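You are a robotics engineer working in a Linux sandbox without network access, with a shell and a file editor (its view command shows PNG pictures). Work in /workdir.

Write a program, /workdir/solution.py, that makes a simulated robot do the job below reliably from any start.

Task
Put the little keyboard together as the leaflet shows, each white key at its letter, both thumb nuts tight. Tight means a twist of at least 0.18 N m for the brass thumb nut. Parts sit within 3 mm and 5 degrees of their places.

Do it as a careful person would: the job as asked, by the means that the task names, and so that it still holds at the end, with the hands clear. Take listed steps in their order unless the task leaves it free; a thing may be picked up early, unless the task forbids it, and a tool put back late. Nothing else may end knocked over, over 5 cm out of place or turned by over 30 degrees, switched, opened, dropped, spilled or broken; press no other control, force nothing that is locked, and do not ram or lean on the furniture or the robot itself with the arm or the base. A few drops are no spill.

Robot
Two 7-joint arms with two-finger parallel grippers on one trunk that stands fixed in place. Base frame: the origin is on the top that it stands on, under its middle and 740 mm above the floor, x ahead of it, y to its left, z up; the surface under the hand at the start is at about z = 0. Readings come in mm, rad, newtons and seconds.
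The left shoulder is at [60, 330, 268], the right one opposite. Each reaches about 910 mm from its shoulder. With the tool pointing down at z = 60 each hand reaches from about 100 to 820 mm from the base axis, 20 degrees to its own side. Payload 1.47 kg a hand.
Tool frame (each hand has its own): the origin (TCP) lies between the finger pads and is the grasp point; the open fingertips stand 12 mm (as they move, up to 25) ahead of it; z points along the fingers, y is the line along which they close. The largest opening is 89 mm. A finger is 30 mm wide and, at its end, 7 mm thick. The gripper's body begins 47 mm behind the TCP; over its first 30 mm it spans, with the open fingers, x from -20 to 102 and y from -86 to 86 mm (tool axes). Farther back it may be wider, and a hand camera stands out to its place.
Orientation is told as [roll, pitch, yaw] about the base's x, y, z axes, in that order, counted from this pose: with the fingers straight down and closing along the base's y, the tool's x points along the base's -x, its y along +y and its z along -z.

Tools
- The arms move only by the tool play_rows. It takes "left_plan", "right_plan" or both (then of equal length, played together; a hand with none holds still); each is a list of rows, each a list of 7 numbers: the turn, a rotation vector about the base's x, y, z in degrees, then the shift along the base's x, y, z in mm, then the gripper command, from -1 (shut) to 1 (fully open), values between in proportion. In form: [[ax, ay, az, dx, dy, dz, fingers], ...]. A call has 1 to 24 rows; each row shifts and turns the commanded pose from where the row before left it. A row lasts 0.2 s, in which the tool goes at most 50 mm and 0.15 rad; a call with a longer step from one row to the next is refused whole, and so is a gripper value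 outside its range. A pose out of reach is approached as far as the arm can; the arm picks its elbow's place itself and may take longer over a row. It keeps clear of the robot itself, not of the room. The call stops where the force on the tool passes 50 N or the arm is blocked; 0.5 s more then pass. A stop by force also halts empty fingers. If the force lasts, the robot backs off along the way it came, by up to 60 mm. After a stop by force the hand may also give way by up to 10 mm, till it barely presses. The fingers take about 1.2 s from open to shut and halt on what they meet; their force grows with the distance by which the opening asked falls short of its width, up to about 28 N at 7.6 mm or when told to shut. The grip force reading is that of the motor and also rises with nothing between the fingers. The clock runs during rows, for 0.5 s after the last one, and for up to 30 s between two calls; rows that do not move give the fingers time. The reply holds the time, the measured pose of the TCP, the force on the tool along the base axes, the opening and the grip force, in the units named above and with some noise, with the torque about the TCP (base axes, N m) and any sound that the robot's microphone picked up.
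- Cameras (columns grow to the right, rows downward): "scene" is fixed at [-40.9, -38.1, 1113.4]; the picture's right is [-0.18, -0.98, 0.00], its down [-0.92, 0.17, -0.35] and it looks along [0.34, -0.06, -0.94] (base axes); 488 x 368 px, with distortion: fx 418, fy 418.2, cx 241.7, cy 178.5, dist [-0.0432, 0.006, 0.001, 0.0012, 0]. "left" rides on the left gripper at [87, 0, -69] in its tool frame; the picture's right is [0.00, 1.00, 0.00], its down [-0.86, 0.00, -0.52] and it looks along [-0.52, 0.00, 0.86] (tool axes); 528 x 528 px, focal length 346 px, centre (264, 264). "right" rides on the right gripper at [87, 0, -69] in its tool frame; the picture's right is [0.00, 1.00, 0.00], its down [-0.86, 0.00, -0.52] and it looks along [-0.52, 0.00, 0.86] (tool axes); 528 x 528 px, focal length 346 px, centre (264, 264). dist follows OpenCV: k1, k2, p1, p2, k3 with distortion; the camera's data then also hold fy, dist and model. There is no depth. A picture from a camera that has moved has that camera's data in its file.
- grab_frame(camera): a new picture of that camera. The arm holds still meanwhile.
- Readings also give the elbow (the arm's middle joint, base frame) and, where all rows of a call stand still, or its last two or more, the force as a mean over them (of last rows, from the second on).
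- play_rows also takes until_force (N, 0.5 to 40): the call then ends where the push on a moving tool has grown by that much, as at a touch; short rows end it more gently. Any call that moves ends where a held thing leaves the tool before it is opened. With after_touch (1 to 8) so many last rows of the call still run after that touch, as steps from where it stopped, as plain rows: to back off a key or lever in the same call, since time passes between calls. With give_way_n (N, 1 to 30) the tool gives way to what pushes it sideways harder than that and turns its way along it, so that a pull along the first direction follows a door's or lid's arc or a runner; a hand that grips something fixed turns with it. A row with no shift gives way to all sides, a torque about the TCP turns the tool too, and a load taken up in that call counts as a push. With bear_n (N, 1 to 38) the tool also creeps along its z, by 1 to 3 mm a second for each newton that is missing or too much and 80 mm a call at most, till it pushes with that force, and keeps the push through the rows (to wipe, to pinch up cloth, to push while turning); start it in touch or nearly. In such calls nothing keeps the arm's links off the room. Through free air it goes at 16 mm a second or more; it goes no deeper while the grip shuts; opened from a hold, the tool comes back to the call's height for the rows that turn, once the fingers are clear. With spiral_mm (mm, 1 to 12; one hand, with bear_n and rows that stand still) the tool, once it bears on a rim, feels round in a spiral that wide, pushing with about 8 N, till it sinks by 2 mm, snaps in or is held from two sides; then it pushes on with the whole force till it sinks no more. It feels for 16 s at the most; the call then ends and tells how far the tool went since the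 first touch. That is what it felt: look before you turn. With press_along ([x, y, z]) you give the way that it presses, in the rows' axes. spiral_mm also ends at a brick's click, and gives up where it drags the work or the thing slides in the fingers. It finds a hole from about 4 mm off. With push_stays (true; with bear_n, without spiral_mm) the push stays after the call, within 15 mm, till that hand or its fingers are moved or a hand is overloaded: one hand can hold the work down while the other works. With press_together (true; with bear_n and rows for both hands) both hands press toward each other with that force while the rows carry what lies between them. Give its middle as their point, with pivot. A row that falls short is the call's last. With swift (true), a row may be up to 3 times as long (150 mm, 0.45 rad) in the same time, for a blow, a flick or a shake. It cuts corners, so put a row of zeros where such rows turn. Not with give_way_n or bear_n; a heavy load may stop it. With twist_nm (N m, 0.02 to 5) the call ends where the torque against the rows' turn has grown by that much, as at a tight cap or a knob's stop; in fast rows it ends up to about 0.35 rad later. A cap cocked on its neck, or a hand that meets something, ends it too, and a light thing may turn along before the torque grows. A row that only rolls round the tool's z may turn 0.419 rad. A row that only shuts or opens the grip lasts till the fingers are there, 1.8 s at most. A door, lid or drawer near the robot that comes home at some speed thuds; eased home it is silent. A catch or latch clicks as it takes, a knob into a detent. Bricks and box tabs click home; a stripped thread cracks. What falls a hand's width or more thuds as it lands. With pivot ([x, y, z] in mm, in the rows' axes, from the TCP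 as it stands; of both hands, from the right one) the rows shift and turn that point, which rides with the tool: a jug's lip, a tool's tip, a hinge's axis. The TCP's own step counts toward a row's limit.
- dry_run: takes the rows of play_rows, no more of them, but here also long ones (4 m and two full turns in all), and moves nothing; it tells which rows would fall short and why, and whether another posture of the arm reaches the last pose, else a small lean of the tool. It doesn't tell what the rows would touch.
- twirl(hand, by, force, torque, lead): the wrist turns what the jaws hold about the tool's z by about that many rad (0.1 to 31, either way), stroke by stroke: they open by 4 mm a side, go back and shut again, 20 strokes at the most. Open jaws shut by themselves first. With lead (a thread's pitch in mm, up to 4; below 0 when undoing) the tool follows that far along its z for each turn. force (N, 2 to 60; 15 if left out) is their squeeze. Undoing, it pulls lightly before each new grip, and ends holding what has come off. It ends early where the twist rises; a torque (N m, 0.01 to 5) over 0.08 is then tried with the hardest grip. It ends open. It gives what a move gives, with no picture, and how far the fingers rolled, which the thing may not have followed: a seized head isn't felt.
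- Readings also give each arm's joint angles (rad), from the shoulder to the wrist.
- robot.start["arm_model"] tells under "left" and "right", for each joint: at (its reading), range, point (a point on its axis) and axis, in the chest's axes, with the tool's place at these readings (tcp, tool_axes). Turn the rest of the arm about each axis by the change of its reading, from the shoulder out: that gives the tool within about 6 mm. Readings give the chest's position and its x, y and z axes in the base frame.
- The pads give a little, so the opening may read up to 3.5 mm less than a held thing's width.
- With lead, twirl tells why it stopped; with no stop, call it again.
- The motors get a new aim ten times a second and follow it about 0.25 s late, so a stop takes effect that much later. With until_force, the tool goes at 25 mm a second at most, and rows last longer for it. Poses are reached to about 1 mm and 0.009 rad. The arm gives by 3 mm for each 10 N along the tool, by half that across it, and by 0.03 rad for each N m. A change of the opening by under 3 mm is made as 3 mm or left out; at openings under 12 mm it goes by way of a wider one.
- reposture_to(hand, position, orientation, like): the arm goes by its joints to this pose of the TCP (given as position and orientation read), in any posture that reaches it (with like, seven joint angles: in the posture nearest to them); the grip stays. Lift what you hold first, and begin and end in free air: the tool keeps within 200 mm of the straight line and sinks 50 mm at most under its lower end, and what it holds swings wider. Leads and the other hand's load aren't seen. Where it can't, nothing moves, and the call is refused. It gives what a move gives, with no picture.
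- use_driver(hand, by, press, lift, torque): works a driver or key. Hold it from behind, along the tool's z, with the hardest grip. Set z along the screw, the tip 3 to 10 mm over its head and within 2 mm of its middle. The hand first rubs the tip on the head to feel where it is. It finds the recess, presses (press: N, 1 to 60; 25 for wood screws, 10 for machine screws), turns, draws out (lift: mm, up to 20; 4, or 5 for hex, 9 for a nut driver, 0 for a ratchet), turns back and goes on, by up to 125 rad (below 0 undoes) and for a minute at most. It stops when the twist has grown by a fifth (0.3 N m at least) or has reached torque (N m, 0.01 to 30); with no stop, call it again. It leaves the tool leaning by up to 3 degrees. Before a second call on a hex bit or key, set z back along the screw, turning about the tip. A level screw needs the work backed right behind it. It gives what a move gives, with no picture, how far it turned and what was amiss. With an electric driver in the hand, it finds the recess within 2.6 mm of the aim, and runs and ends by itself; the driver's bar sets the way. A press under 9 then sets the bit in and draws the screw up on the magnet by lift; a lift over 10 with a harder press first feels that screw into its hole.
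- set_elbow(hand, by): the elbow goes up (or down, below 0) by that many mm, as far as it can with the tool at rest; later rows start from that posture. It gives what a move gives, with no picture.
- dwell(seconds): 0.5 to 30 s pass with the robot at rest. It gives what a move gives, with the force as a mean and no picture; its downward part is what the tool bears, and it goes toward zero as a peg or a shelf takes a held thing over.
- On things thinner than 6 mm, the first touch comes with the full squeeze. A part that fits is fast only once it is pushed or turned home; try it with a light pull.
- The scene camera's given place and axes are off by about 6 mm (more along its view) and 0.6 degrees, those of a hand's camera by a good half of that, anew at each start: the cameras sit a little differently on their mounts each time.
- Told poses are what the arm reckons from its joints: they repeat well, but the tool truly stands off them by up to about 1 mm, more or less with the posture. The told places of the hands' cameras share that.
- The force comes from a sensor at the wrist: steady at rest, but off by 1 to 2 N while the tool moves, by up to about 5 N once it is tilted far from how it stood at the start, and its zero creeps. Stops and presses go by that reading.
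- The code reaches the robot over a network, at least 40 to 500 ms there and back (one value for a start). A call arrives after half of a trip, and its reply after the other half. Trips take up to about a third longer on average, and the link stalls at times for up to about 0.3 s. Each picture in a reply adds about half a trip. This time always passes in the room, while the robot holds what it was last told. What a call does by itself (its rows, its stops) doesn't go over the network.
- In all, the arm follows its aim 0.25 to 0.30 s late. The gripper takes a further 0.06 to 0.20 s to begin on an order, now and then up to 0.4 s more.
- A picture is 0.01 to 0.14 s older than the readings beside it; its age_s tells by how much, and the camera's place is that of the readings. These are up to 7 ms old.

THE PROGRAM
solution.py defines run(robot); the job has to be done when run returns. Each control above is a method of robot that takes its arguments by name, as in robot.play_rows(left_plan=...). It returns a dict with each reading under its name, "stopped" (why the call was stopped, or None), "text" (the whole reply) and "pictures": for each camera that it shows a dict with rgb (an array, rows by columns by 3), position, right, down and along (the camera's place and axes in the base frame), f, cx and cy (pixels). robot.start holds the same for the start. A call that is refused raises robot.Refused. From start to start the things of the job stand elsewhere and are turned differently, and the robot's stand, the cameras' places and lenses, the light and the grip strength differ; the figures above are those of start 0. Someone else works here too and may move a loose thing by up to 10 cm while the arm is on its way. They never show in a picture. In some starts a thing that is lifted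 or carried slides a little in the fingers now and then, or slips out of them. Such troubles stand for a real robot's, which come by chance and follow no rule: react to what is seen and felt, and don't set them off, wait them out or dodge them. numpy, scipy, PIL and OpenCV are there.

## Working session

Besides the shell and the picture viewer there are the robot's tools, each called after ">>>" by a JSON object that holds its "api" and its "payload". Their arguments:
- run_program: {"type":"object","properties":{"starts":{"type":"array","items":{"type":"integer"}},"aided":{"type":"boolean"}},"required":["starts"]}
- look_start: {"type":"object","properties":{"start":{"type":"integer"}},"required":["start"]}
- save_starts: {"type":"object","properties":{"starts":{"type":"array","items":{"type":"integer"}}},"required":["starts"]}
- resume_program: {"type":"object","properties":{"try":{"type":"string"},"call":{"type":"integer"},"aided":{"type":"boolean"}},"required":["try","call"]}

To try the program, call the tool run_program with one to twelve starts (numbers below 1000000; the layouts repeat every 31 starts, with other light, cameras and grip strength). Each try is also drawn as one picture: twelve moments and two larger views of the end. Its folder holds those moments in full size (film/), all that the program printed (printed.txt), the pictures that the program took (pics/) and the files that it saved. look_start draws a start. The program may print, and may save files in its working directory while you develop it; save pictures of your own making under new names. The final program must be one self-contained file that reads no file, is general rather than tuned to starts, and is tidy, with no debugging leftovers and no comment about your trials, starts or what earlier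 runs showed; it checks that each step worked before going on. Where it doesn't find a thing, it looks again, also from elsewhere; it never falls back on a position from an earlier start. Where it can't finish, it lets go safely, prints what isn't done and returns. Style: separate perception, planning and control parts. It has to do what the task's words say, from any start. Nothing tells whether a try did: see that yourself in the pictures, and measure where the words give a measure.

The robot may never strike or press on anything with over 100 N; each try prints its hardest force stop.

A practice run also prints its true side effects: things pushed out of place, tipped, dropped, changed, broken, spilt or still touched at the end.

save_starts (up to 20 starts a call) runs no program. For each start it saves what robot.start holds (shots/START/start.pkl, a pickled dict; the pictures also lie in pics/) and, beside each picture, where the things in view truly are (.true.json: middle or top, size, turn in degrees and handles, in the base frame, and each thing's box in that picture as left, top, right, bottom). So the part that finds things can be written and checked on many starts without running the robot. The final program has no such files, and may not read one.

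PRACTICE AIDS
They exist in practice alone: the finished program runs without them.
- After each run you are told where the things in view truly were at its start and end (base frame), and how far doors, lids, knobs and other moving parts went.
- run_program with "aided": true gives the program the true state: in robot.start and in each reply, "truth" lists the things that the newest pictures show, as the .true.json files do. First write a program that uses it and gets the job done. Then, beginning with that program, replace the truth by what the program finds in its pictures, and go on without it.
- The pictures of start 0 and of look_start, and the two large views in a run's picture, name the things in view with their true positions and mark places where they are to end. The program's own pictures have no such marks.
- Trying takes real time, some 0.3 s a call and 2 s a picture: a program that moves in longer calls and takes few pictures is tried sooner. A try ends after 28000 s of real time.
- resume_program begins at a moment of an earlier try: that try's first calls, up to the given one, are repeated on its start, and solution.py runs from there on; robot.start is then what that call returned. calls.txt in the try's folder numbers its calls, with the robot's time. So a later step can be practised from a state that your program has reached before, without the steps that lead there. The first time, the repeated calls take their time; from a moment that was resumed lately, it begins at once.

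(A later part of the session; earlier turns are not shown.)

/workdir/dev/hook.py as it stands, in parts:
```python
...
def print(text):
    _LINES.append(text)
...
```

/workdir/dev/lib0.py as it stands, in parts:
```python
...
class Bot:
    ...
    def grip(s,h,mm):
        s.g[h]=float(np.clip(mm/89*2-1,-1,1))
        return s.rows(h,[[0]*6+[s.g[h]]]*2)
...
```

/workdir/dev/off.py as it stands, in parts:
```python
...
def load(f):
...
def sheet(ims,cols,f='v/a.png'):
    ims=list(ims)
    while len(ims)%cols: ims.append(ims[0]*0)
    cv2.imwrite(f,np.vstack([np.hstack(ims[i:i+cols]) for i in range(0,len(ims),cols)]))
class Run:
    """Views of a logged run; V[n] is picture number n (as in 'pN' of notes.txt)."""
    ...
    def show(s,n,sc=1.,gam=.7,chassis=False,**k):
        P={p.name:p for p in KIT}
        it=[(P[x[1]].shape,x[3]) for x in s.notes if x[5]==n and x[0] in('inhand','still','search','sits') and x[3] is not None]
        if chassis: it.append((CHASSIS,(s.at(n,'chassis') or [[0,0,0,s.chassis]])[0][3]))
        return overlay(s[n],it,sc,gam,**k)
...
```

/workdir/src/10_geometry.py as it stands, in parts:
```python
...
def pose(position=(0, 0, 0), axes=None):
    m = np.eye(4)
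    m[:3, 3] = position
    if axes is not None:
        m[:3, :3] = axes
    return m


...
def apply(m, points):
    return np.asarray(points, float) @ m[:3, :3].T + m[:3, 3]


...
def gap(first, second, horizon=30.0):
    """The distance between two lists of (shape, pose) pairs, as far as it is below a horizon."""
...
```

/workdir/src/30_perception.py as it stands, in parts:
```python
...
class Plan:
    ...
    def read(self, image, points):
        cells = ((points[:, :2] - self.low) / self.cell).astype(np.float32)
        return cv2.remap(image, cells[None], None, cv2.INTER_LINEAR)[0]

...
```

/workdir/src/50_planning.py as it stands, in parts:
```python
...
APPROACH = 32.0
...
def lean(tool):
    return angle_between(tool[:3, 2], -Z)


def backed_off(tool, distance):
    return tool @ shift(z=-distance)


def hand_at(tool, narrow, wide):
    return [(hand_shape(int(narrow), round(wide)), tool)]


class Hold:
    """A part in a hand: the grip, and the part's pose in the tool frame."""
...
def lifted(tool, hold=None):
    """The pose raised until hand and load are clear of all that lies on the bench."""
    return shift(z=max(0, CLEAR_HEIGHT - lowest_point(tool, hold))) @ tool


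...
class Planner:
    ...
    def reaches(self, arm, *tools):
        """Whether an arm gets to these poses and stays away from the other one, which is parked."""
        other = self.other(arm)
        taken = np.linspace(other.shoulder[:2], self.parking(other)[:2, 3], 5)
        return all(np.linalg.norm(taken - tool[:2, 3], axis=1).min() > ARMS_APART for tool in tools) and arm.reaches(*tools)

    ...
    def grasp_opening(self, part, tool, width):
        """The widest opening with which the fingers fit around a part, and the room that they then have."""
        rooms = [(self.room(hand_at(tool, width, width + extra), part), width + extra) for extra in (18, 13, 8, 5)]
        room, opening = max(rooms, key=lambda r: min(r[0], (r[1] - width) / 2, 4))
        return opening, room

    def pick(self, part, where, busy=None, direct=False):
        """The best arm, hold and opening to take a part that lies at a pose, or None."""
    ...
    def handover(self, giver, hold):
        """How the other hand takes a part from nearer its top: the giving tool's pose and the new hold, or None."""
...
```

```bash
cd /workdir; cat dev/t_all.py; cat dev/off.py; cat dev/ed.py
```

```text
exec(open('dev/off.py').read()); sys.path.insert(0,'dev'); from tab import things
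NAMES={'low c':"C",'high c':"C'",**{k:k.upper() for k in 'defgab'}}
def truth_bench(s):
    T=things(s); b=Bench(); start=pickle.load(open(f'shots/{s}/start.pkl','rb')); P={p.name:p for p in b.parts}; k=0
    for t in T:
        n=t['name']; R=turn(Z*np.radians(t['yaw']))
        if 'chassis' in n: b.chassis=shift(*t['centre'][:2],11)@R; b.board=shift(410,round(t['centre'][1]/50)*50)
    for t in T:
        n=t['name']; R=turn(Z*np.radians(t['yaw']))
        if 'chassis' in n: continue
        if 'white' in n: p=P['white key '+NAMES[n[:-10]]]
        elif 'black' in n: k+=1; p=P['black key %d'%k]
        else: p=P[n]
        if t['tilt']>40: R=R@turn(Y*np.pi/2)
        p.pose=p.last_seen=b.settled(p,pose(t['centre'])@R@pose(-p.shape.middle))
    return b,[Kinematics(start,n) for n in('left','right')]
if __name__=='__main__':
  for s in map(int,sys.argv[1:]):
    b,K=truth_bench(s); P=Planner(b,K); o=[]
    for p in b.parts:
        usual=[Hold(p,g,sy) for g in p.grips if g.seats for sy in p.symmetries[:1]]
        se=''.join('LR'[i] for i,a in enumerate(K) if any(P.seating(a,h) for h in usual))
        if not se: o.append(p.name+' NOSEAT')
        if p.pose is not None:
            r=P.pick(p,p.pose); pt=apply(p.pose,p.shape.middle)
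            if r is None: o.append(p.name+' NOPICK %s'%pt.round())
            else:
                a,h,_=r; n=len(P.viewpoints(a,pt)); d=P.seating(a,h)
                if n<2: o.append(p.name+' views %d'%n)
                if not d: o.append(p.name+(' handover' if h.grip.along[2]>=0 else ' relay' if P.resting_place(a,h) is not None else ' NOREST')+'(%s)'%se)
        b.set_seated(p,p.seat)
    print(s,b.chassis[:2,3],'; '.join(o),flush=True)
import os; os.environ['OPENBLAS_NUM_THREADS']='1'
import pickle,glob,sys,time
for _f in sorted(glob.glob('/workdir/src/*.py')): exec(compile(open(_f).read(),_f,'exec'))
note=lambda *a:None
np.set_printoptions(suppress=True,linewidth=200)
def load(f):
    o,truth,start=pickle.load(open(f,'rb')); cams={h:Camera() for h in('left','right')}; V=[]
    cf=f.replace('data.pkl','cal.pkl'); ch=None
    if os.path.exists(cf):
        ch,m=pickle.load(open(cf,'rb'))
        for h in m: cams[h].mount=m[h]
    for d in o:
        v=View(d['pic'],cams[d['hand']],d['tool'],d['opening']); v.tag=d['tag']; v.hand=d['hand']; v.truth=d['truth']; V.append(v)
    return V,cams,ch,truth,start
def overlay(v,items,sc=1.5,gam=.7,mask=True,around=None):
    im=cv2.resize((255*(v.image/255.)**gam).astype(np.uint8),None,fx=sc,fy=sc,interpolation=cv2.INTER_CUBIC)
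    if mask: cv2.drawContours(im,cv2.findContours(cv2.resize(1-v.clear,None,fx=sc,fy=sc),0,1)[0],-1,(255,0,255),1)
    for sh,T in items:
        for p in Outline(v,sh,T).pixels: cv2.circle(im,tuple(np.round(((p+.5)*sc-.5)*4).astype(int).tolist()),3,(0,255,255),-1,cv2.LINE_AA,2)
    if around is not None:
        c=(v.project(around[0])+.5)*sc-.5; im=cv2.getRectSubPix(im,(around[1],around[1]),tuple(map(float,c)))
    return np.ascontiguousarray(im[...,::-1])
def sheet(ims,cols,f='v/a.png'):
    ims=list(ims)
    while len(ims)%cols: ims.append(ims[0]*0)
    cv2.imwrite(f,np.vstack([np.hstack(ims[i:i+cols]) for i in range(0,len(ims),cols)]))
class Run:
    """Views of a logged run; V[n] is picture number n (as in 'pN' of notes.txt)."""
    def __init__(s,d):
        d=glob.glob('/workdir/runs/*'+str(d))[-1]; s.dir=d
        s.start,s.log,s.notes=pickle.load(open(d+'/log.pkl','rb')); s.cams={h:Camera() for h in('left','right')}; s.pics=[None]; last=s.start; s.cache={}
        for n in s.notes:
            if n[0]=='calibrate': s.cams[n[1]].mount=nudged(np.eye(4),n[4]); s.chassis=n[3]; s.ncal=n[5]
        k=int(d.split('start')[-1]); C=pickle.load(open('/workdir/dev/cal2.pkl','rb'))
        if '/011_' in d:
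            s.chassis=C[k][0]
            for h in s.cams: s.cams[h].mount=C[k][1][h]
        for c,a,r in s.log:
            if isinstance(r,str): continue
            if 'left_position' in r: last=r
            for h,p in r['pictures'].items(): s.pics.append((h,p,last))
        if hasattr(s,'ncal'):
            for h in s.cams: learn_colours(s.cams[h],[s[n] for n in range(1,s.ncal+1) if s.pics[n][0]==h],s.chassis)
    def __getitem__(s,n):
        if n not in s.cache:
            h,p,l=s.pics[n]; T=pose(l[h+'_position'],Rotation.from_euler('xyz',l[h+'_orientation']).as_matrix()@np.diag([-1,1,-1.]))
            v=s.cache[n]=View({**p,'rgb':cv2.imdecode(p['rgb'],-1)},s.cams[h],T,l[h+'_opening']); v.hand=h; v.n=n
        return s.cache[n]
    def at(s,n,kind): return [x for x in s.notes if x[5]==n and x[0]==kind]
    def show(s,n,sc=1.,gam=.7,chassis=False,**k):
        P={p.name:p for p in KIT}
        it=[(P[x[1]].shape,x[3]) for x in s.notes if x[5]==n and x[0] in('inhand','still','search','sits') and x[3] is not None]
        if chassis: it.append((CHASSIS,(s.at(n,'chassis') or [[0,0,0,s.chassis]])[0][3]))
        return overlay(s[n],it,sc,gam,**k)
KIT=kit(); PART={p.name:p for p in KIT}
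def _bench(R,n):
    """Bench and planner as they stood after picture n."""
    b=Bench(); b.chassis=R.chassis; b.board=find_board([R[m] for m in range(1,R.ncal+1) if R[m].eye[2]>380]); P={p.name:p for p in b.parts}
    for x in R.notes:
        if x[5]>n: break
        if x[0] in('search','still'): P[x[1]].pose=P[x[1]].last_seen=x[3] if x[2]>.5 else None
        if x[0]=='sits' and x[2]>.5: P[x[1]].seated=P[x[1]].seat; P[x[1]].pose=None
    for p in b.parts:
        if p.seated is not None: q=p
    if any(p.seated is not None for p in b.parts): b.set_seated(q,q.seat)
    b.by=P
    return b,Planner(b,[Kinematics(R.start,h) for h in('left','right')])
Run.bench=_bench
import glob
def edit(n,*pairs):
    p=glob.glob('/workdir/src/%d_*'%n)[0]; s=open(p).read()
    for a,b in pairs:
        assert s.count(a)==1,(p,a,s.count(a)); s=s.replace(a,b)
    open(p,'w').write(s)
def between(n,a,b,new):
    p=glob.glob('/workdir/src/%d_*'%n)[0]; s=open(p).read(); i=s.index(a); j=s.index(b,i) if b else len(s)
    open(p,'w').write(s[:i]+new+s[j:])
```

```bash
cd /workdir; (timeout 560 python3 dev/t_all.py $(seq 0 15) > /tmp/ta1.txt 2>&1 &) ; timeout 560 python3 dev/t_all.py $(seq 16 30) > /tmp/ta2.txt 2>&1; sleep 5; cat /tmp/ta1.txt /tmp/ta2.txt | cut -c1-220
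```

```text
0 [ 445. -150.] white key C' relay(R)
1 [445. 150.] pitch wheel handover(L)
2 [445. 150.] white key C' relay(LR); black key 4 relay(LR); pitch wheel relay(L)
3 [ 445. -150.] white key C' relay(R)
4 [445. 150.] black key 3 handover(LR); black key 5 relay(LR); pitch wheel relay(L); modulation wheel handover(LR)
5 [ 445. -250.] white key F relay(R); white key B relay(R); white key C' relay(R); black key 3 NOPICK [ 612. -559.    6.]
6 [445. 150.] white key C relay(LR); pitch wheel relay(L)
7 [445. 150.] white key A relay(LR); pitch wheel relay(L)
8 [445.  50.] 
9 [480. -35.] black key 3 relay(LR); black key 4 relay(LR)
10 [445. 200.] white key F relay(LR); black key 5 relay(LR); pitch wheel relay(L); modulation wheel relay(L)
11 [445. 200.] black key 5 relay(LR); pitch wheel relay(L); modulation wheel relay(L)
12 [ 395. -100.] modulation wheel handover(LR)
13 [445. 150.] pitch wheel relay(L)
14 [ 445. -150.] white key C' relay(R); pitch wheel handover(LR)
16 [445. 100.] black key 4 relay(LR); hinge cover views 1
17 [445. -50.] white key F relay(LR)
18 [443. 134.] white key A relay(R); white key B relay(R); white key C' relay(R)
19 [445. 150.] white key C' relay(LR); pitch wheel relay(L)
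20 [ 445. -150.] white key C' relay(R)
21 [445. 150.] white key C' handover(LR); pitch wheel relay(L)
22 [445. 150.] pitch wheel relay(L)
23 [ 445. -150.] white key C' handover(R); black key 2 relay(LR); black key 3 relay(LR)
24 [ 445. -150.] white key F relay(LR); white key C' relay(R)
25 [ 480. -157.] 
26 [445. 150.] white key C' relay(LR); pitch wheel relay(L)
27 [445. -50.] 
28 [445. 200.] pitch wheel relay(L); modulation wheel relay(L)
29 [445. 200.] pitch wheel relay(L)
30 [ 445. -250.] white key F relay(R); white key B relay(R)
```

```bash
cd /workdir; cat /tmp/ta1.txt | tail -2; grep -n "black key" runs/013_start191/notes.txt | cut -c1-150 | head -70
```

```text
14 [ 445. -150.] white key C' relay(R); pitch wheel handover(LR)
15 [445.  50.] white key C relay(LR); white key B relay(LR)
11:  #34 p15 search black key 1 0.82 [531.1, -685.3, 25.8] yaw -122.1 tilt 1.3
12:  #34 p15 search black key 2 0.81 [491.1, -509.4, 27.5] yaw -91.3 tilt 0.3
13:  #34 p15 search black key 3 0.84 [491.2, -464.4, 27.3] yaw -88.3 tilt 0.4
14:  #34 p15 search black key 4 0.76 [491.0, -599.7, 26.2] yaw -92.6 tilt 1.7
15:  #34 p15 search black key 5 0.76 [491.0, -599.7, 26.2] yaw -92.6 tilt 1.7
21:  #34 p15 search black key 4 0.76 [491.0, -599.7, 26.2] yaw -92.6 tilt 1.7
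22:  #34 p15 search black key 5 0.58 [607.5, -557.6, 14.0] yaw 96.1 tilt 85.5
137:  #300 p88 search black key 1 0.89 [612.4, -556.2, 8.4] yaw -0.4 tilt 100.7
139:  #304 p90 search black key 1 0.83 [612.2, -557.9, 10.8] yaw -4.4 tilt 104.2
140:  #308 p91 still black key 1 0.72 [612.5, -557.8, 10.9] yaw -5.0 tilt 105.7
141:  #310 p91 grasp black key 1 30.00 [614.5, -568.6, 33.1] yaw -109.9 tilt 164.1
142:  #313 p92 inhand black key 1 0.86 [612.2, -556.9, 113.1] yaw -3.4 tilt 104.7 d [-0.9, 0.4, 0.2] [13, 0, 7]
143:  #316 p93 inhand black key 1 0.90 [387.8, -1.4, 189.8] yaw -97.6 tilt 44.4 d [-0.0, 0.0, 0.2] [14, 0, 1]
144:  #320 p93 grasp black key 1 11.90 [352.9, 18.3, 206.3] yaw 0.2 tilt 135.6
145:  #325 p94 inhand black key 1 0.72 [472.7, -211.0, 114.1] yaw -90.3 tilt 1.8 d [2.7, 0.1, -0.3] [0, 29, 0]
147:  #327 p95 inhand black key 1 0.91 [470.4, -209.9, 75.0] yaw -89.7 tilt 0.2 d [0.3, 0.1, 0.0] [-6, 0, 1]
149:  #329 p95 down black key 1 0.00 [437.4, -210.8, 75.2] yaw -0.1 tilt 178.4 d [0.1, -0.1, 0.6] [-1, 0, -3]
150:  #330 p96 inhand black key 1 0.91 [470.7, -210.5, 44.2] yaw -90.2 tilt 0.3 d [0.2, -0.1, -0.0] [4, 1, -1]
152:  #335 p97 sits black key 1 0.89 [469.9, -210.4, 43.9] yaw -90.1 tilt 0.7 d [-0.3, -0.3, 0.1] [2, 12, -1]
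153:  #341 p99 search black key 2 0.82 [492.4, -509.2, 26.4] yaw -91.2 tilt 0.0
154:  #345 p100 still black key 2 0.86 [492.2, -509.1, 25.9] yaw -91.2 tilt 0.0
155:  #347 p100 grasp black key 2 11.90 [480.3, -508.6, 55.5] yaw -1.0 tilt 179.9
156:  #351 p101 inhand black key 2 0.87 [470.5, -239.6, 114.6] yaw -90.4 tilt 1.6 d [0.3, 0.9, 0.0] [-27, -1, 4]
158:  #353 p102 inhand black key 2 0.92 [469.5, -238.5, 76.1] yaw -90.3 tilt 0.7 d [-0.0, 0.2, 0.0] [-10, -1, 1]
160:  #355 p102 down black key 2 1.00 [457.6, -238.8, 74.3] yaw -0.1 tilt 178.1 d [-0.0, 0.7, 1.0] [-4, -2, -3]
161:  #356 p103 inhand black key 2 0.88 [469.7, -237.8, 44.7] yaw -90.4 tilt 0.3 d [0.1, 0.1, -0.0] [9, 1, 0]
163:  #361 p104 sits black key 2 0.91 [469.6, -238.1, 43.6] yaw -90.2 tilt 0.3 d [-0.7, -0.2, -0.1] [0, 6, -1]
164:  #365 p106 search black key 3 0.80 [492.1, -463.9, 26.3] yaw -87.9 tilt 0.8
165:  #369 p107 still black key 3 0.85 [492.0, -463.7, 25.9] yaw -88.1 tilt 0.0
166:  #371 p107 grasp black key 3 11.60 [479.9, -464.2, 56.1] yaw 1.8 tilt 179.6
167:  #375 p108 inhand black key 3 0.90 [469.8, -279.1, 115.1] yaw -90.3 tilt 0.2 d [0.2, 0.3, -0.0] [-3, 0, 2]
169:  #377 p109 inhand black key 3 0.92 [469.3, -279.4, 75.4] yaw -90.3 tilt 0.3 d [0.0, 0.0, 0.1] [-1, -2, 1]
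172:  #379 p109 down black key 3 0.00 [458.2, -279.7, 73.9] yaw 0.3 tilt 179.8 d [0.8, 0.1, -0.1] [-2, 2, 5]
173:  #380 p110 inhand black key 3 0.87 [470.6, -279.2, 43.9] yaw -89.9 tilt 0.3 d [0.3, 0.1, -0.1] [-1, 1, 0]
175:  #385 p111 sits black key 3 0.89 [470.8, -279.5, 43.8] yaw -89.8 tilt 0.8 d [-0.7, 0.8, 0.3] [6, 14, 6]
176:  #389 p113 search black key 4 0.84 [492.0, -599.2, 24.8] yaw -92.0 tilt 0.3
177:  #393 p114 still black key 4 0.90 [492.4, -599.3, 25.8] yaw -92.0 tilt 0.0
178:  #395 p114 grasp black key 4 11.90 [480.5, -598.6, 55.7] yaw -2.0 tilt 179.9
179:  #399 p115 inhand black key 4 0.87 [470.4, -307.3, 115.0] yaw -90.3 tilt 1.0 d [0.3, 0.6, 0.0] [-14, 0, 3]
181:  #401 p116 inhand black key 4 0.91 [469.0, -306.2, 76.2] yaw -90.4 tilt 0.8 d [-0.1, 0.2, 0.1] [-9, -2, 2]
183:  #403 p116 down black key 4 0.00 [457.3, -306.9, 73.5] yaw -0.1 tilt 178.5 d [-0.4, 0.4, -0.2] [3, 4, -4]
184:  #404 p117 inhand black key 4 0.90 [469.3, -306.0, 43.7] yaw -90.3 tilt 0.7 d [0.2, 0.0, -0.0] [11, 0, 0]
186:  #409 p118 sits black key 4 0.92 [469.3, -306.3, 43.9] yaw -90.2 tilt 0.7 d [-0.6, -0.5, -0.1] [-1, 12, -1]
187:  #413 p120 search black key 5 0.93 [530.9, -685.3, 24.2] yaw -122.5 tilt 0.8
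188:  #417 p122 search black key 5 0.73 [532.2, -684.8, 26.9] yaw -122.6 tilt 0.2
189:  #421 p123 still black key 5 0.88 [532.2, -685.0, 25.9] yaw -122.9 tilt 0.0
190:  #423 p123 grasp black key 5 11.90 [521.5, -678.9, 55.0] yaw -32.5 tilt 179.9
191:  #427 p124 inhand black key 5 0.89 [470.6, -333.1, 114.7] yaw -90.2 tilt 0.5 d [0.5, -0.1, -0.0] [10, 0, 0]
193:  #429 p125 inhand black key 5 0.92 [470.0, -333.6, 76.5] yaw -90.2 tilt 0.3 d [0.0, -0.1, 0.0] [4, 0, 0]
195:  #431 p125 down black key 5 1.00 [456.4, -332.7, 74.3] yaw -0.2 tilt 179.3 d [-0.8, 0.3, 1.3] [3, -5, -1]
196:  #432 p126 inhand black key 5 0.88 [469.1, -332.8, 45.4] yaw -90.3 tilt 0.5 d [0.1, 0.1, -0.0] [-2, 1, 1]
198:  #437 p127 sits black key 5 0.90 [469.3, -333.4, 43.8] yaw -90.3 tilt 0.3 d [-0.2, -0.6, 0.1] [4, -3, -3]
230:  #489 p143 sits black key 1 0.84 [469.5, -210.4, 43.5] yaw -90.2 tilt 0.5 d [-0.3, -0.2, -0.1] [0, 9, -3]
231:  #489 p143 sits black key 2 0.78 [469.3, -238.2, 43.5] yaw -90.6 tilt 0.4 d [-0.3, -0.4, -0.0] [1, -7, -8]
232:  #489 p143 sits black key 3 0.79 [469.9, -280.1, 43.7] yaw -90.4 tilt 0.3 d [0.1, 0.3, 0.2] [1, 5, -5]
233:  #489 p143 sits black key 4 0.88 [468.9, -306.3, 44.2] yaw -90.5 tilt 1.4 d [-0.1, -0.7, 0.4] [-4, -23, -8]
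234:  #489 p143 sits black key 5 0.83 [468.9, -334.3, 42.1] yaw -90.1 tilt 0.5 d [0.5, -0.4, -1.1] [8, -4, -1]
299:  #576 p166 sits black key 1 0.81 [469.4, -210.8, 43.9] yaw -90.1 tilt 1.0 d [0.3, -0.4, -0.1] [-10, -13, 1]
300:  #576 p166 sits black key 2 0.87 [469.2, -238.1, 43.6] yaw -90.2 tilt 0.2 d [-0.8, -0.3, -0.0] [-2, -4, -1]
301:  #576 p166 sits black key 3 0.84 [469.9, -280.3, 43.7] yaw -90.5 tilt 0.1 d [0.3, 0.5, 0.1] [-2, 0, -6]
302:  #576 p166 sits black key 4 0.84 [469.2, -306.8, 43.7] yaw -90.8 tilt 0.8 d [0.4, -0.1, 0.3] [2, -14, -12]
303:  #576 p166 sits black key 5 0.85 [468.4, -334.1, 42.6] yaw -90.3 tilt 0.4 d [0.2, -0.7, -0.7] [6, 5, -2]
```

```bash
cd /workdir; cat > /tmp/t.py <<'E'
exec(open('dev/off.py').read())
R=Run('start191'); b,P=R.bench(90); p=b.by['black key 1']
print(b.board[:2,3])
r=P.pick(p,p.pose); print(r and (r[0].side,r[1].grip.along,r[1].grip.cost,r[1].width,r[2]), r and P.handover(r[0],r[1]) is not None)
E
python3 /tmp/t.py; awk 'length>120{print FILENAME": "FNR": "length}' src/*.py; cat dev/stat.py; ls runs
```

```text
[ 409. -249.]
None None
src/30_perception.py: 263: 121
src/30_perception.py: 685: 123
src/50_planning.py: 71: 124
import sys,glob,pickle,numpy as np
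for d in sorted(glob.glob('/workdir/runs/%s*'%sys.argv[1])):
    st,log,N=pickle.load(open(d+'/log.pkl','rb')); L=[l for l in open(d+'/notes.txt').read().split('\n')]
    mn={k:min([x[2] for x in N if x[0]==k] or [9]) for k in('inhand','chassis','sits','still')}
    print(d[-8:],'cal',[round(x[2],2) for x in N if x[0]=='calibrate'],' '.join('%s %.2f'%kv for kv in mn.items()),'grasps',sum(x[0]=='grasp' for x in N))
    for x in N:
        e=x[4]; s=None
        if x[0]=='inhand' and (np.abs(e[:3]).max()>2.5 or abs(e[4])>.03 or x[2]<.5): s='inhand %.2f %s %.0f'%(x[2],e[:3].round(1),e[4]*1e3)
        if x[0]=='down' and e[2]>x[2]+(8.5 if 'nut' in x[1] else 3): s='MISS %.1f'%e[2]
        if x[0]=='spiral': s='spiral'
        if x[0]=='sits' and x[2]<.6: s='sits %.2f %s'%(x[2],e[:3].round(1))
        if x[0]=='still' and x[2]<.55: s='still %.2f'%x[2]
        if s: print('    #%d p%d'%(x[6],x[5]),x[1][:200],s)
002_start1
004_start0
005_start0
006_start0
007_start0
008_start0
009_start0
010_start12
010_start21
010_start4
010_start9
011_start128
011_start133
011_start136
011_start145
012_start155
012_start159
012_start160
012_start164
012_start165
012_start167
012_start169
012_start176
012_start178
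012_start185
013_start187
013_start190
013_start191
013_start195
013_start196
013_start198
013_start201
013_start204
013_start207
013_start209
013_start211
013_start214
014_start1000
014_start1008
014_start1009
014_start1012
014_start1014
014_start1017
014_start1019
014_start995
```

```bash
cd /workdir; cat > /tmp/t.py <<'E'
exec(open('dev/off.py').read())
R=Run('start191'); b,P=R.bench(90); p=b.by['black key 1']
for q in b.parts:
    if q.pose is not None: print(q.name, apply(q.pose,q.shape.middle).round())
for g in p.grips:
    tool=p.pose@g.tool
    if lean(tool)<1:
        for a in P.arms[1:]:
            h=Hold(p,g,np.eye(4)); before=backed_off(tool,APPROACH)
            ok=P.reaches(a,tool,before,lifted(before),lifted(tool,h))
            o,room=P.grasp_opening(p,tool,h.width)
            print(g.tool[:3,3].round(),g.width,round(g.cost,2),round(lean(tool),2),ok,o,round(room,1),round(gap(hand_at(tool,o,o),[(p.shape,p.pose)]),1), ok and P.handover(a,h) is not None)
E
python3 /tmp/t.py
```

```text
black key 1 [ 612. -558.   11.]
black key 2 [ 491. -509.   27.]
black key 3 [ 491. -464.   27.]
black key 4 [ 491. -600.   26.]
black key 5 [ 608. -558.   14.]
pitch wheel [ 196. -425.   25.]
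hinge cover [ 304. -301.   20.]
thumb nut 1 [ 301. -573.   21.]
thumb nut 2 [ 270. -498.   21.]
[22.  0.  5.] 9.9 1.5 0.26 True 17.9 -4.9 2.3 True
[25.  9.  5.] 9.9 1.85 0.37 True 17.9 -4.9 2.7 True
[25. -9.  5.] 9.9 1.85 0.49 True 14.9 -3.9 -0.1 True
[24. 16.  5.] 9.9 2.2 0.67 True 27.9 -4.9 8.1 True
[ 24. -16.   5.] 9.9 2.2 0.8 True 27.9 -34.1 -2.1 True
[22.  0.  5.] 9.9 1.5 0.26 True 17.9 -4.9 2.3 True
[25. -9.  5.] 9.9 1.85 0.49 True 14.9 -3.9 -0.1 True
[25.  9.  5.] 9.9 1.85 0.37 True 17.9 -4.9 2.7 True
[ 24. -16.   5.] 9.9 2.2 0.8 True 27.9 -34.1 -2.1 False
[24. 16.  5.] 9.9 2.2 0.67 True 27.9 -4.9 8.1 True
[ 22. -80.  15.] 29.7 0.5 0.26 True 47.7 -3.2 8.6 True
[ 25. -72.  15.] 29.7 0.85 0.37 True 47.7 -3.2 8.6 True
[ 25. -88.  15.] 29.7 0.85 0.49 True 47.7 -32.9 8.6 True
[ 24. -64.  15.] 29.7 1.2 0.67 True 47.7 -4.6 8.6 False
[ 24. -96.  15.] 29.7 1.2 0.8 True 47.7 -58.5 8.6 True
[ 22. -80.  15.] 29.7 0.5 0.26 True 47.7 -22.5 8.6 True
[ 25. -88.  15.] 29.7 0.85 0.49 True 47.7 -55.2 8.6 True
[ 25. -72.  15.] 29.7 0.85 0.37 True 47.7 -3.2 8.6 True
[ 24. -96.  15.] 29.7 1.2 0.8 True 47.7 -53.5 8.6 True
[ 24. -64.  15.] 29.7 1.2 0.67 True 47.7 -3.2 8.6 True
[ 22. -32.  15.] 29.7 0.7 0.26 True 34.7 -4.4 2.1 True
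[ 25. -24.  15.] 29.7 1.05 0.37 True 47.7 -5.3 8.6 True
[ 25. -40.  15.] 29.7 1.05 0.49 True 47.7 -5.4 8.6 True
[ 24. -16.  15.] 29.7 1.4 0.67 True 42.7 -4.6 6.1 True
[ 24. -48.  15.] 29.7 1.4 0.8 True 47.7 -40.3 8.6 True
[ 22. -32.  15.] 29.7 0.7 0.26 True 34.7 -4.4 2.1 True
[ 25. -40.  15.] 29.7 1.05 0.49 True 47.7 -18.2 8.6 True
[ 25. -24.  15.] 29.7 1.05 0.37 True 47.7 -5.3 8.6 True
[ 24. -48.  15.] 29.7 1.4 0.8 True 47.7 -41.9 8.6 True
[ 24. -16.  15.] 29.7 1.4 0.67 True 37.7 -4.3 3.6 True
```

```bash
cd /workdir; cat > /tmp/t.py <<'E'
exec(open('dev/off.py').read())
R=Run('start191'); b,P=R.bench(90); p=b.by['black key 1']; b.by['black key 5'].pose=None
for g in p.grips:
    tool=p.pose@g.tool
    if lean(tool)<.5:
        for a in P.arms[1:]:
            h=Hold(p,g,np.eye(4)); before=backed_off(tool,APPROACH)
            ok=P.reaches(a,tool,before,lifted(before),lifted(tool,h))
            o,room=P.grasp_opening(p,tool,h.width)
            print(g.tool[:3,3].round(),g.width,round(g.cost,2),round(lean(tool),2),ok,o,round(room,1),round(gap(hand_at(tool,o,o),[(p.shape,p.pose)]),1), ok and P.handover(a,h) is not None)
r=P.pick(p,p.pose); print(r and (r[0].side,r[1].grip.along,r[1].grip.cost,r[1].width,r[2]), r and P.handover(r[0],r[1]) is not None)
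print(apply(p.pose,p.shape.corners).round(1))
sheet([R.show(n,1.3) for n in (89,90,91)],3)
E
python3 /tmp/t.py; python3 - <<'E'
import json,glob
for s in (5,):
    for f in glob.glob(f'/workdir/shots/{s}/pics/*scene*.true.json'):
        d=json.load(open(f)); 
        for t in (d if isinstance(d,list) else d.get('things',d)):
            if 'black' in str(t): print(t)
E
sed -n 125,140p runs/013_start191/notes.txt | cut -c1-160
```

```text
[22.  0.  5.] 9.9 1.5 0.26 True 27.9 2.1 2.3 True
[25.  9.  5.] 9.9 1.85 0.37 True 17.9 1.3 2.7 True
[25. -9.  5.] 9.9 1.85 0.49 True 14.9 2.1 -0.1 True
[22.  0.  5.] 9.9 1.5 0.26 True 27.9 2.1 2.3 True
[25. -9.  5.] 9.9 1.85 0.49 True 14.9 2.1 -0.1 True
[25.  9.  5.] 9.9 1.85 0.37 True 17.9 1.3 2.7 True
[ 22. -80.  15.] 29.7 0.5 0.26 True 34.7 -0.9 2.1 True
[ 25. -72.  15.] 29.7 0.85 0.37 True 34.7 0.1 2.1 True
[ 25. -88.  15.] 29.7 0.85 0.49 True 47.7 -32.9 8.6 True
[ 22. -80.  15.] 29.7 0.5 0.26 True 47.7 -22.5 8.6 True
[ 25. -88.  15.] 29.7 0.85 0.49 True 47.7 -55.2 8.6 True
[ 25. -72.  15.] 29.7 0.85 0.37 True 34.7 0.1 2.1 True
[ 22. -32.  15.] 29.7 0.7 0.26 True 34.7 2.5 2.1 True
[ 25. -24.  15.] 29.7 1.05 0.37 True 47.7 1.8 8.6 True
[ 25. -40.  15.] 29.7 1.05 0.49 True 47.7 -0.0 8.6 True
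[ 22. -32.  15.] 29.7 0.7 0.26 True 34.7 2.5 2.1 True
[ 25. -40.  15.] 29.7 1.05 0.49 True 47.7 -18.2 8.6 True
[ 25. -24.  15.] 29.7 1.05 0.37 True 47.7 1.8 8.6 True
(np.float64(-1.0), array([-1., -0., -0.]), 0.7, 29.7, 34.7) True
[[ 588.  -577.7   10.6]
 [ 597.  -581.2    8.1]
 [ 579.8 -600.3   12.3]
 [ 588.7 -603.7    9.9]
 [ 591.1 -577.9   22.2]
 [ 600.1 -581.4   19.7]
 [ 582.9 -600.5   23.9]
 [ 591.8 -604.    21.5]
 [ 614.7 -504.9    5.3]
 [ 631.  -511.2    0.9]
 [ 640.  -519.7   -1.7]
 [ 615.  -588.1    3.5]
 [ 588.1 -577.7   10.9]
 [ 617.6 -505.1   16.3]
 [ 633.9 -511.4   11.9]
 [ 642.9 -519.9    9.4]
 [ 617.9 -588.3   14.6]
 [ 591.  -577.9   21.9]]
{'name': 'black key', 'centre': [493.0, -465.0, 26.0], 'size': [12.0, 102.0, 30.0], 'yaw': -88.0, 'tilt': 0, 'foot_top_z': [11.0, 41.0], 'box': [327, 168, 334, 187]}
{'name': 'black key', 'centre': [493.0, -510.0, 26.0], 'size': [12.0, 102.0, 30.0], 'yaw': -91.0, 'tilt': 0, 'foot_top_z': [11.0, 41.0], 'box': [341, 164, 349, 189]}
{'name': 'black key', 'centre': [612.0, -559.0, 12.0], 'size': [12.0, 102.0, 30.0], 'yaw': 0.0, 'tilt': 102, 'foot_top_z': [-1.0, 26.0], 'box': [346, 138, 377, 154]}
{'name': 'black key', 'centre': [493.0, -600.0, 26.0], 'size': [12.0, 102.0, 30.0], 'yaw': -92.0, 'tilt': 0, 'foot_top_z': [11.0, 41.0], 'box': [369, 163, 378, 194]}
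{'name': 'black key', 'centre': [533.0, -687.0, 26.0], 'size': [12.0, 102.0, 30.0], 'yaw': -122.0, 'tilt': 0, 'foot_top_z': [11.0, 41.0], 'box': [390, 159, 412, 184]}
  #268 stopped: stopped in row 11 (left hand): the force on the tool changed by as muc
  #276 p81 search white key C' 0.87 [448.2, -29.3, 20.7] yaw -90.2 tilt 0.9
  #280 p82 still white key C' 0.96 [448.1, -29.3, 20.0] yaw -90.2 tilt 0.0
  #282 p82 grasp white key C' 22.40 [447.3, -28.9, 46.4] yaw -0.3 tilt 179.8
  #286 p83 inhand white key C' 0.93 [447.1, -364.0, 109.3] yaw -90.5 tilt 0.1 d [0.2, 0.3, 0.1] [-1, -1, 4]
  #286 p83 chassis  0.83 [444.6, -249.1, 10.6] yaw -90.1 tilt 0.0
  #288 p84 inhand white key C' 0.91 [446.2, -366.0, 69.2] yaw -90.0 tilt 0.2 d [0.0, -0.0, 0.0] [1, -1, 0]
  #288 p84 chassis  0.82 [444.6, -249.1, 10.6] yaw -90.1 tilt 0.0
  #290 p84 down white key C' 9.00 [445.2, -365.9, 73.7] yaw 0.3 tilt 179.8 d [-0.2, -0.6, 9.5] [-2, 1, 5]
  #291 p85 inhand white key C' 0.92 [445.8, -365.3, 47.3] yaw -90.0 tilt 0.1 d [0.0, -0.0, 0.0] [1, -1, 0]
  #296 p86 chassis  0.85 [444.5, -249.1, 10.6] yaw -90.1 tilt 0.0
  #296 p86 sits white key C' 0.96 [446.0, -365.2, 38.1] yaw -90.2 tilt 0.3 d [-0.1, -0.6, -0.1] [-5, 0, -1]
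  #300 p88 search black key 1 0.89 [612.4, -556.2, 8.4] yaw -0.4 tilt 100.7
  #300 p88 search modulation wheel 0.46 [381.8, -502.6, 36.4] yaw 31.4 tilt 2.6
  #304 p90 search black key 1 0.83 [612.2, -557.9, 10.8] yaw -4.4 tilt 104.2
  #308 p91 still black key 1 0.72 [612.5, -557.8, 10.9] yaw -5.0 tilt 105.7
```

View /workdir/v/a.png

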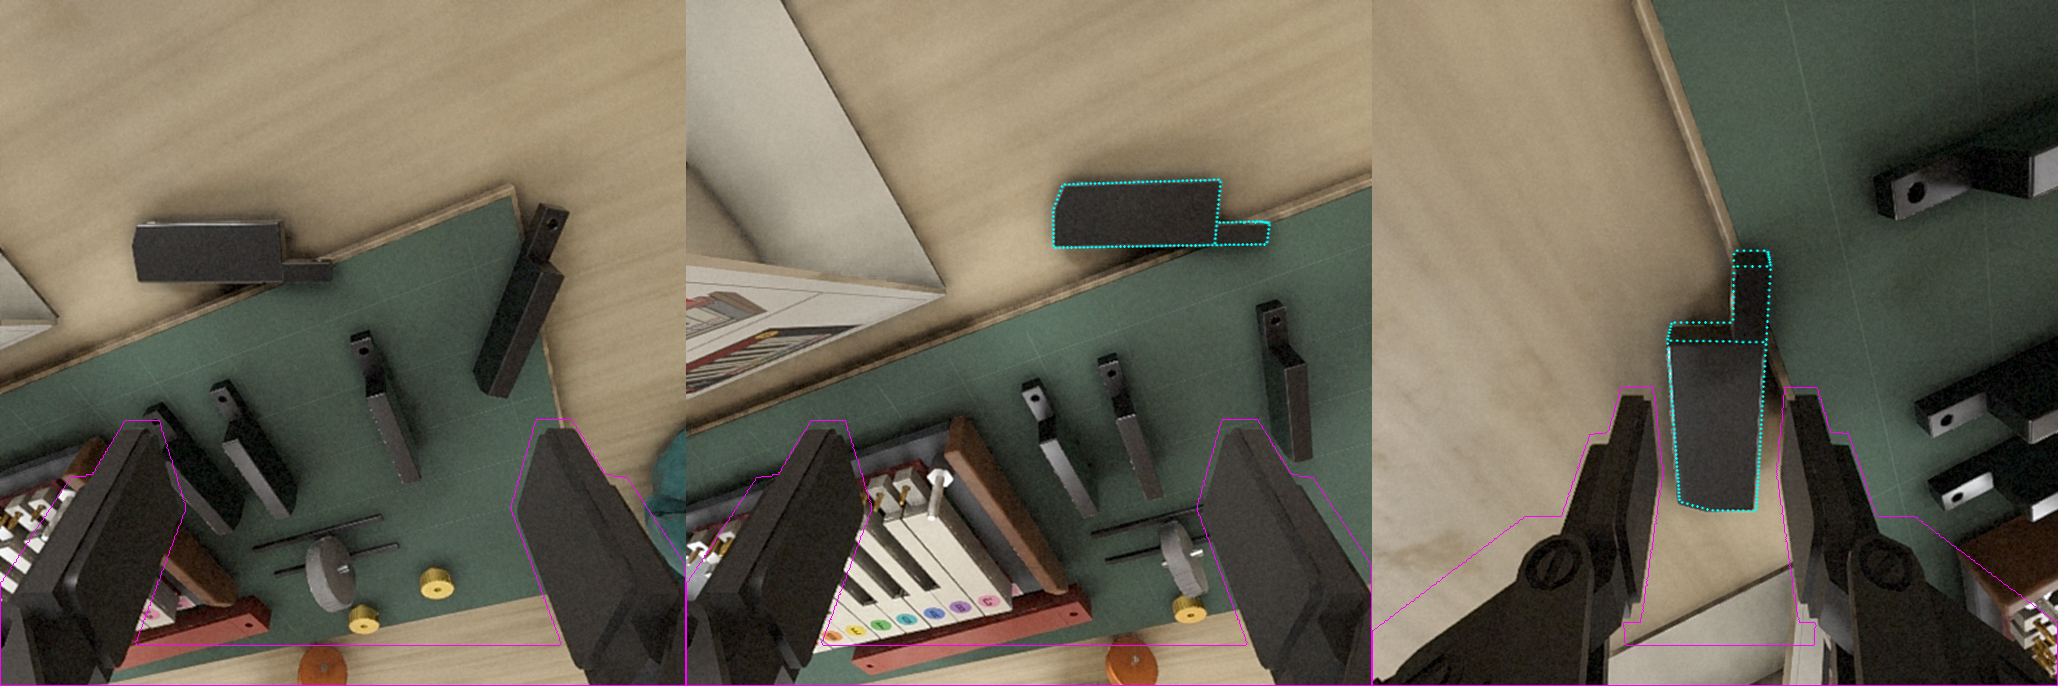

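```bash
cd /workdir; cat > /tmp/t.py <<'E'
exec(open('dev/off.py').read())
for s in ('start1000','start201'):
    d=glob.glob('runs/*'+s)[-1]; st,log,N=pickle.load(open(d+'/log.pkl','rb'))
    for i,(c,a,r) in enumerate(log):
        if not isinstance(r,str) and r['stopped'] and 'changed by as' not in r['stopped'] and c!='twirl':
            print(s,i+1,c,{k:(np.round(v,1).tolist()[:2],len(v)) if 'plan' in k else v for k,v in a.items()}); print('   ',r['stopped'][:400])
            for j in range(i-3,i+2):
                q=log[j][2]
                if 'left_position' in q:
                    h='left' if 'left' in str(a.keys())+str(a.get('hand')) else 'right'
                    print('   ',j+1,log[j][0],q[h+'_position'],q[h+'_orientation'],q[h+'_contact_force'],q[h+'_opening'],q[h+'_joint angles'])
            print([ (x[0],x[1],round(x[2],2),x[5],x[6]) for x in N if i-6<x[6]<i+6])
E
python3 /tmp/t.py
```

```text
start1000 170 play_rows {'left_plan': ([[-0.0, 0.0, 0.0, -0.0, 0.0, -3.6, -0.6], [-0.0, 0.0, 0.0, -0.0, 0.0, -3.6, -0.6]], 9), 'until_force': 5.0}
    stopped in row 9 (left hand): the force on the tool passed its limit at 50 N (the readings are from after the stop); the commanded pose is now the measured one
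    167 play_rows [327.1, 307.2, 124.9] [-0.002, 0.002, 3.079] [0.5, 0.1, 0.3] 18.0 [0.082, -0.574, 0.005, 2.876, 0.0, 0.838, 0.024]
    168 play_rows [326.9, 306.2, 74.3] [-0.002, 0.0, 3.079] [0.5, -0.1, 0.6] 18.0 [0.084, -0.405, 0.009, 2.939, 0.002, 0.607, 0.028]
    170 play_rows [326.8, 305.6, 46.6] [-0.002, 0.0, 3.079] [0.7, -0.3, 0.5] 18.0 [0.084, -0.283, 0.009, 2.957, 0.003, 0.468, 0.026]
    171 play_rows [327.2, 307.2, 74.4] [-0.002, 0.002, 3.079] [0.7, -0.3, 0.2] 18.0 [0.08, -0.405, 0.007, 2.939, 0.0, 0.606, 0.024]
[('search', 'white key D', np.float64(0.9), 53, 165), ('still', 'white key D', np.float64(0.85), 54, 169)]
start201 45 play_rows {'left_plan': ([[0.0, -0.0, -0.0, -0.0, -0.1, -3.6, -0.3], [0.0, -0.0, -0.0, -0.0, -0.1, -3.6, -0.3]], 9), 'until_force': 5.0}
    stopped in row 9 (left hand): the force on the tool passed its limit at 50 N (the readings are from after the stop); the commanded pose is now the measured one
    42 play_rows [445.3, 374.9, 124.9] [0.005, 0.0, 3.079] [0.2, -0.2, -0.1] 31.2 [-0.173, -0.113, 0.054, 2.489, 0.017, 0.768, -0.195]
    43 play_rows [444.4, 375.3, 75.7] [0.005, -0.002, 3.079] [0.2, -0.1, 0.0] 31.2 [-0.171, 0.003, 0.052, 2.534, 0.01, 0.606, -0.19]
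    45 play_rows [445.3, 374.1, 45.8] [0.007, -0.002, 3.068] [0.4, -0.1, 0.1] 31.2 [-0.169, 0.091, 0.052, 2.546, 0.005, 0.506, -0.194]
    46 play_rows [445.5, 374.2, 45.9] [0.007, 0.0, 3.068] [0.0, -0.3, 0.3] 13.6 [-0.169, 0.091, 0.052, 2.546, 0.003, 0.506, -0.192]
[('search', 'white key C', np.float64(0.93), 17, 40), ('still', 'white key C', np.float64(0.89), 18, 44), ('grasp', 'white key C', 13.6, 18, 46), ('inhand', 'white key C', np.float64(0.8), 19, 49)]
```

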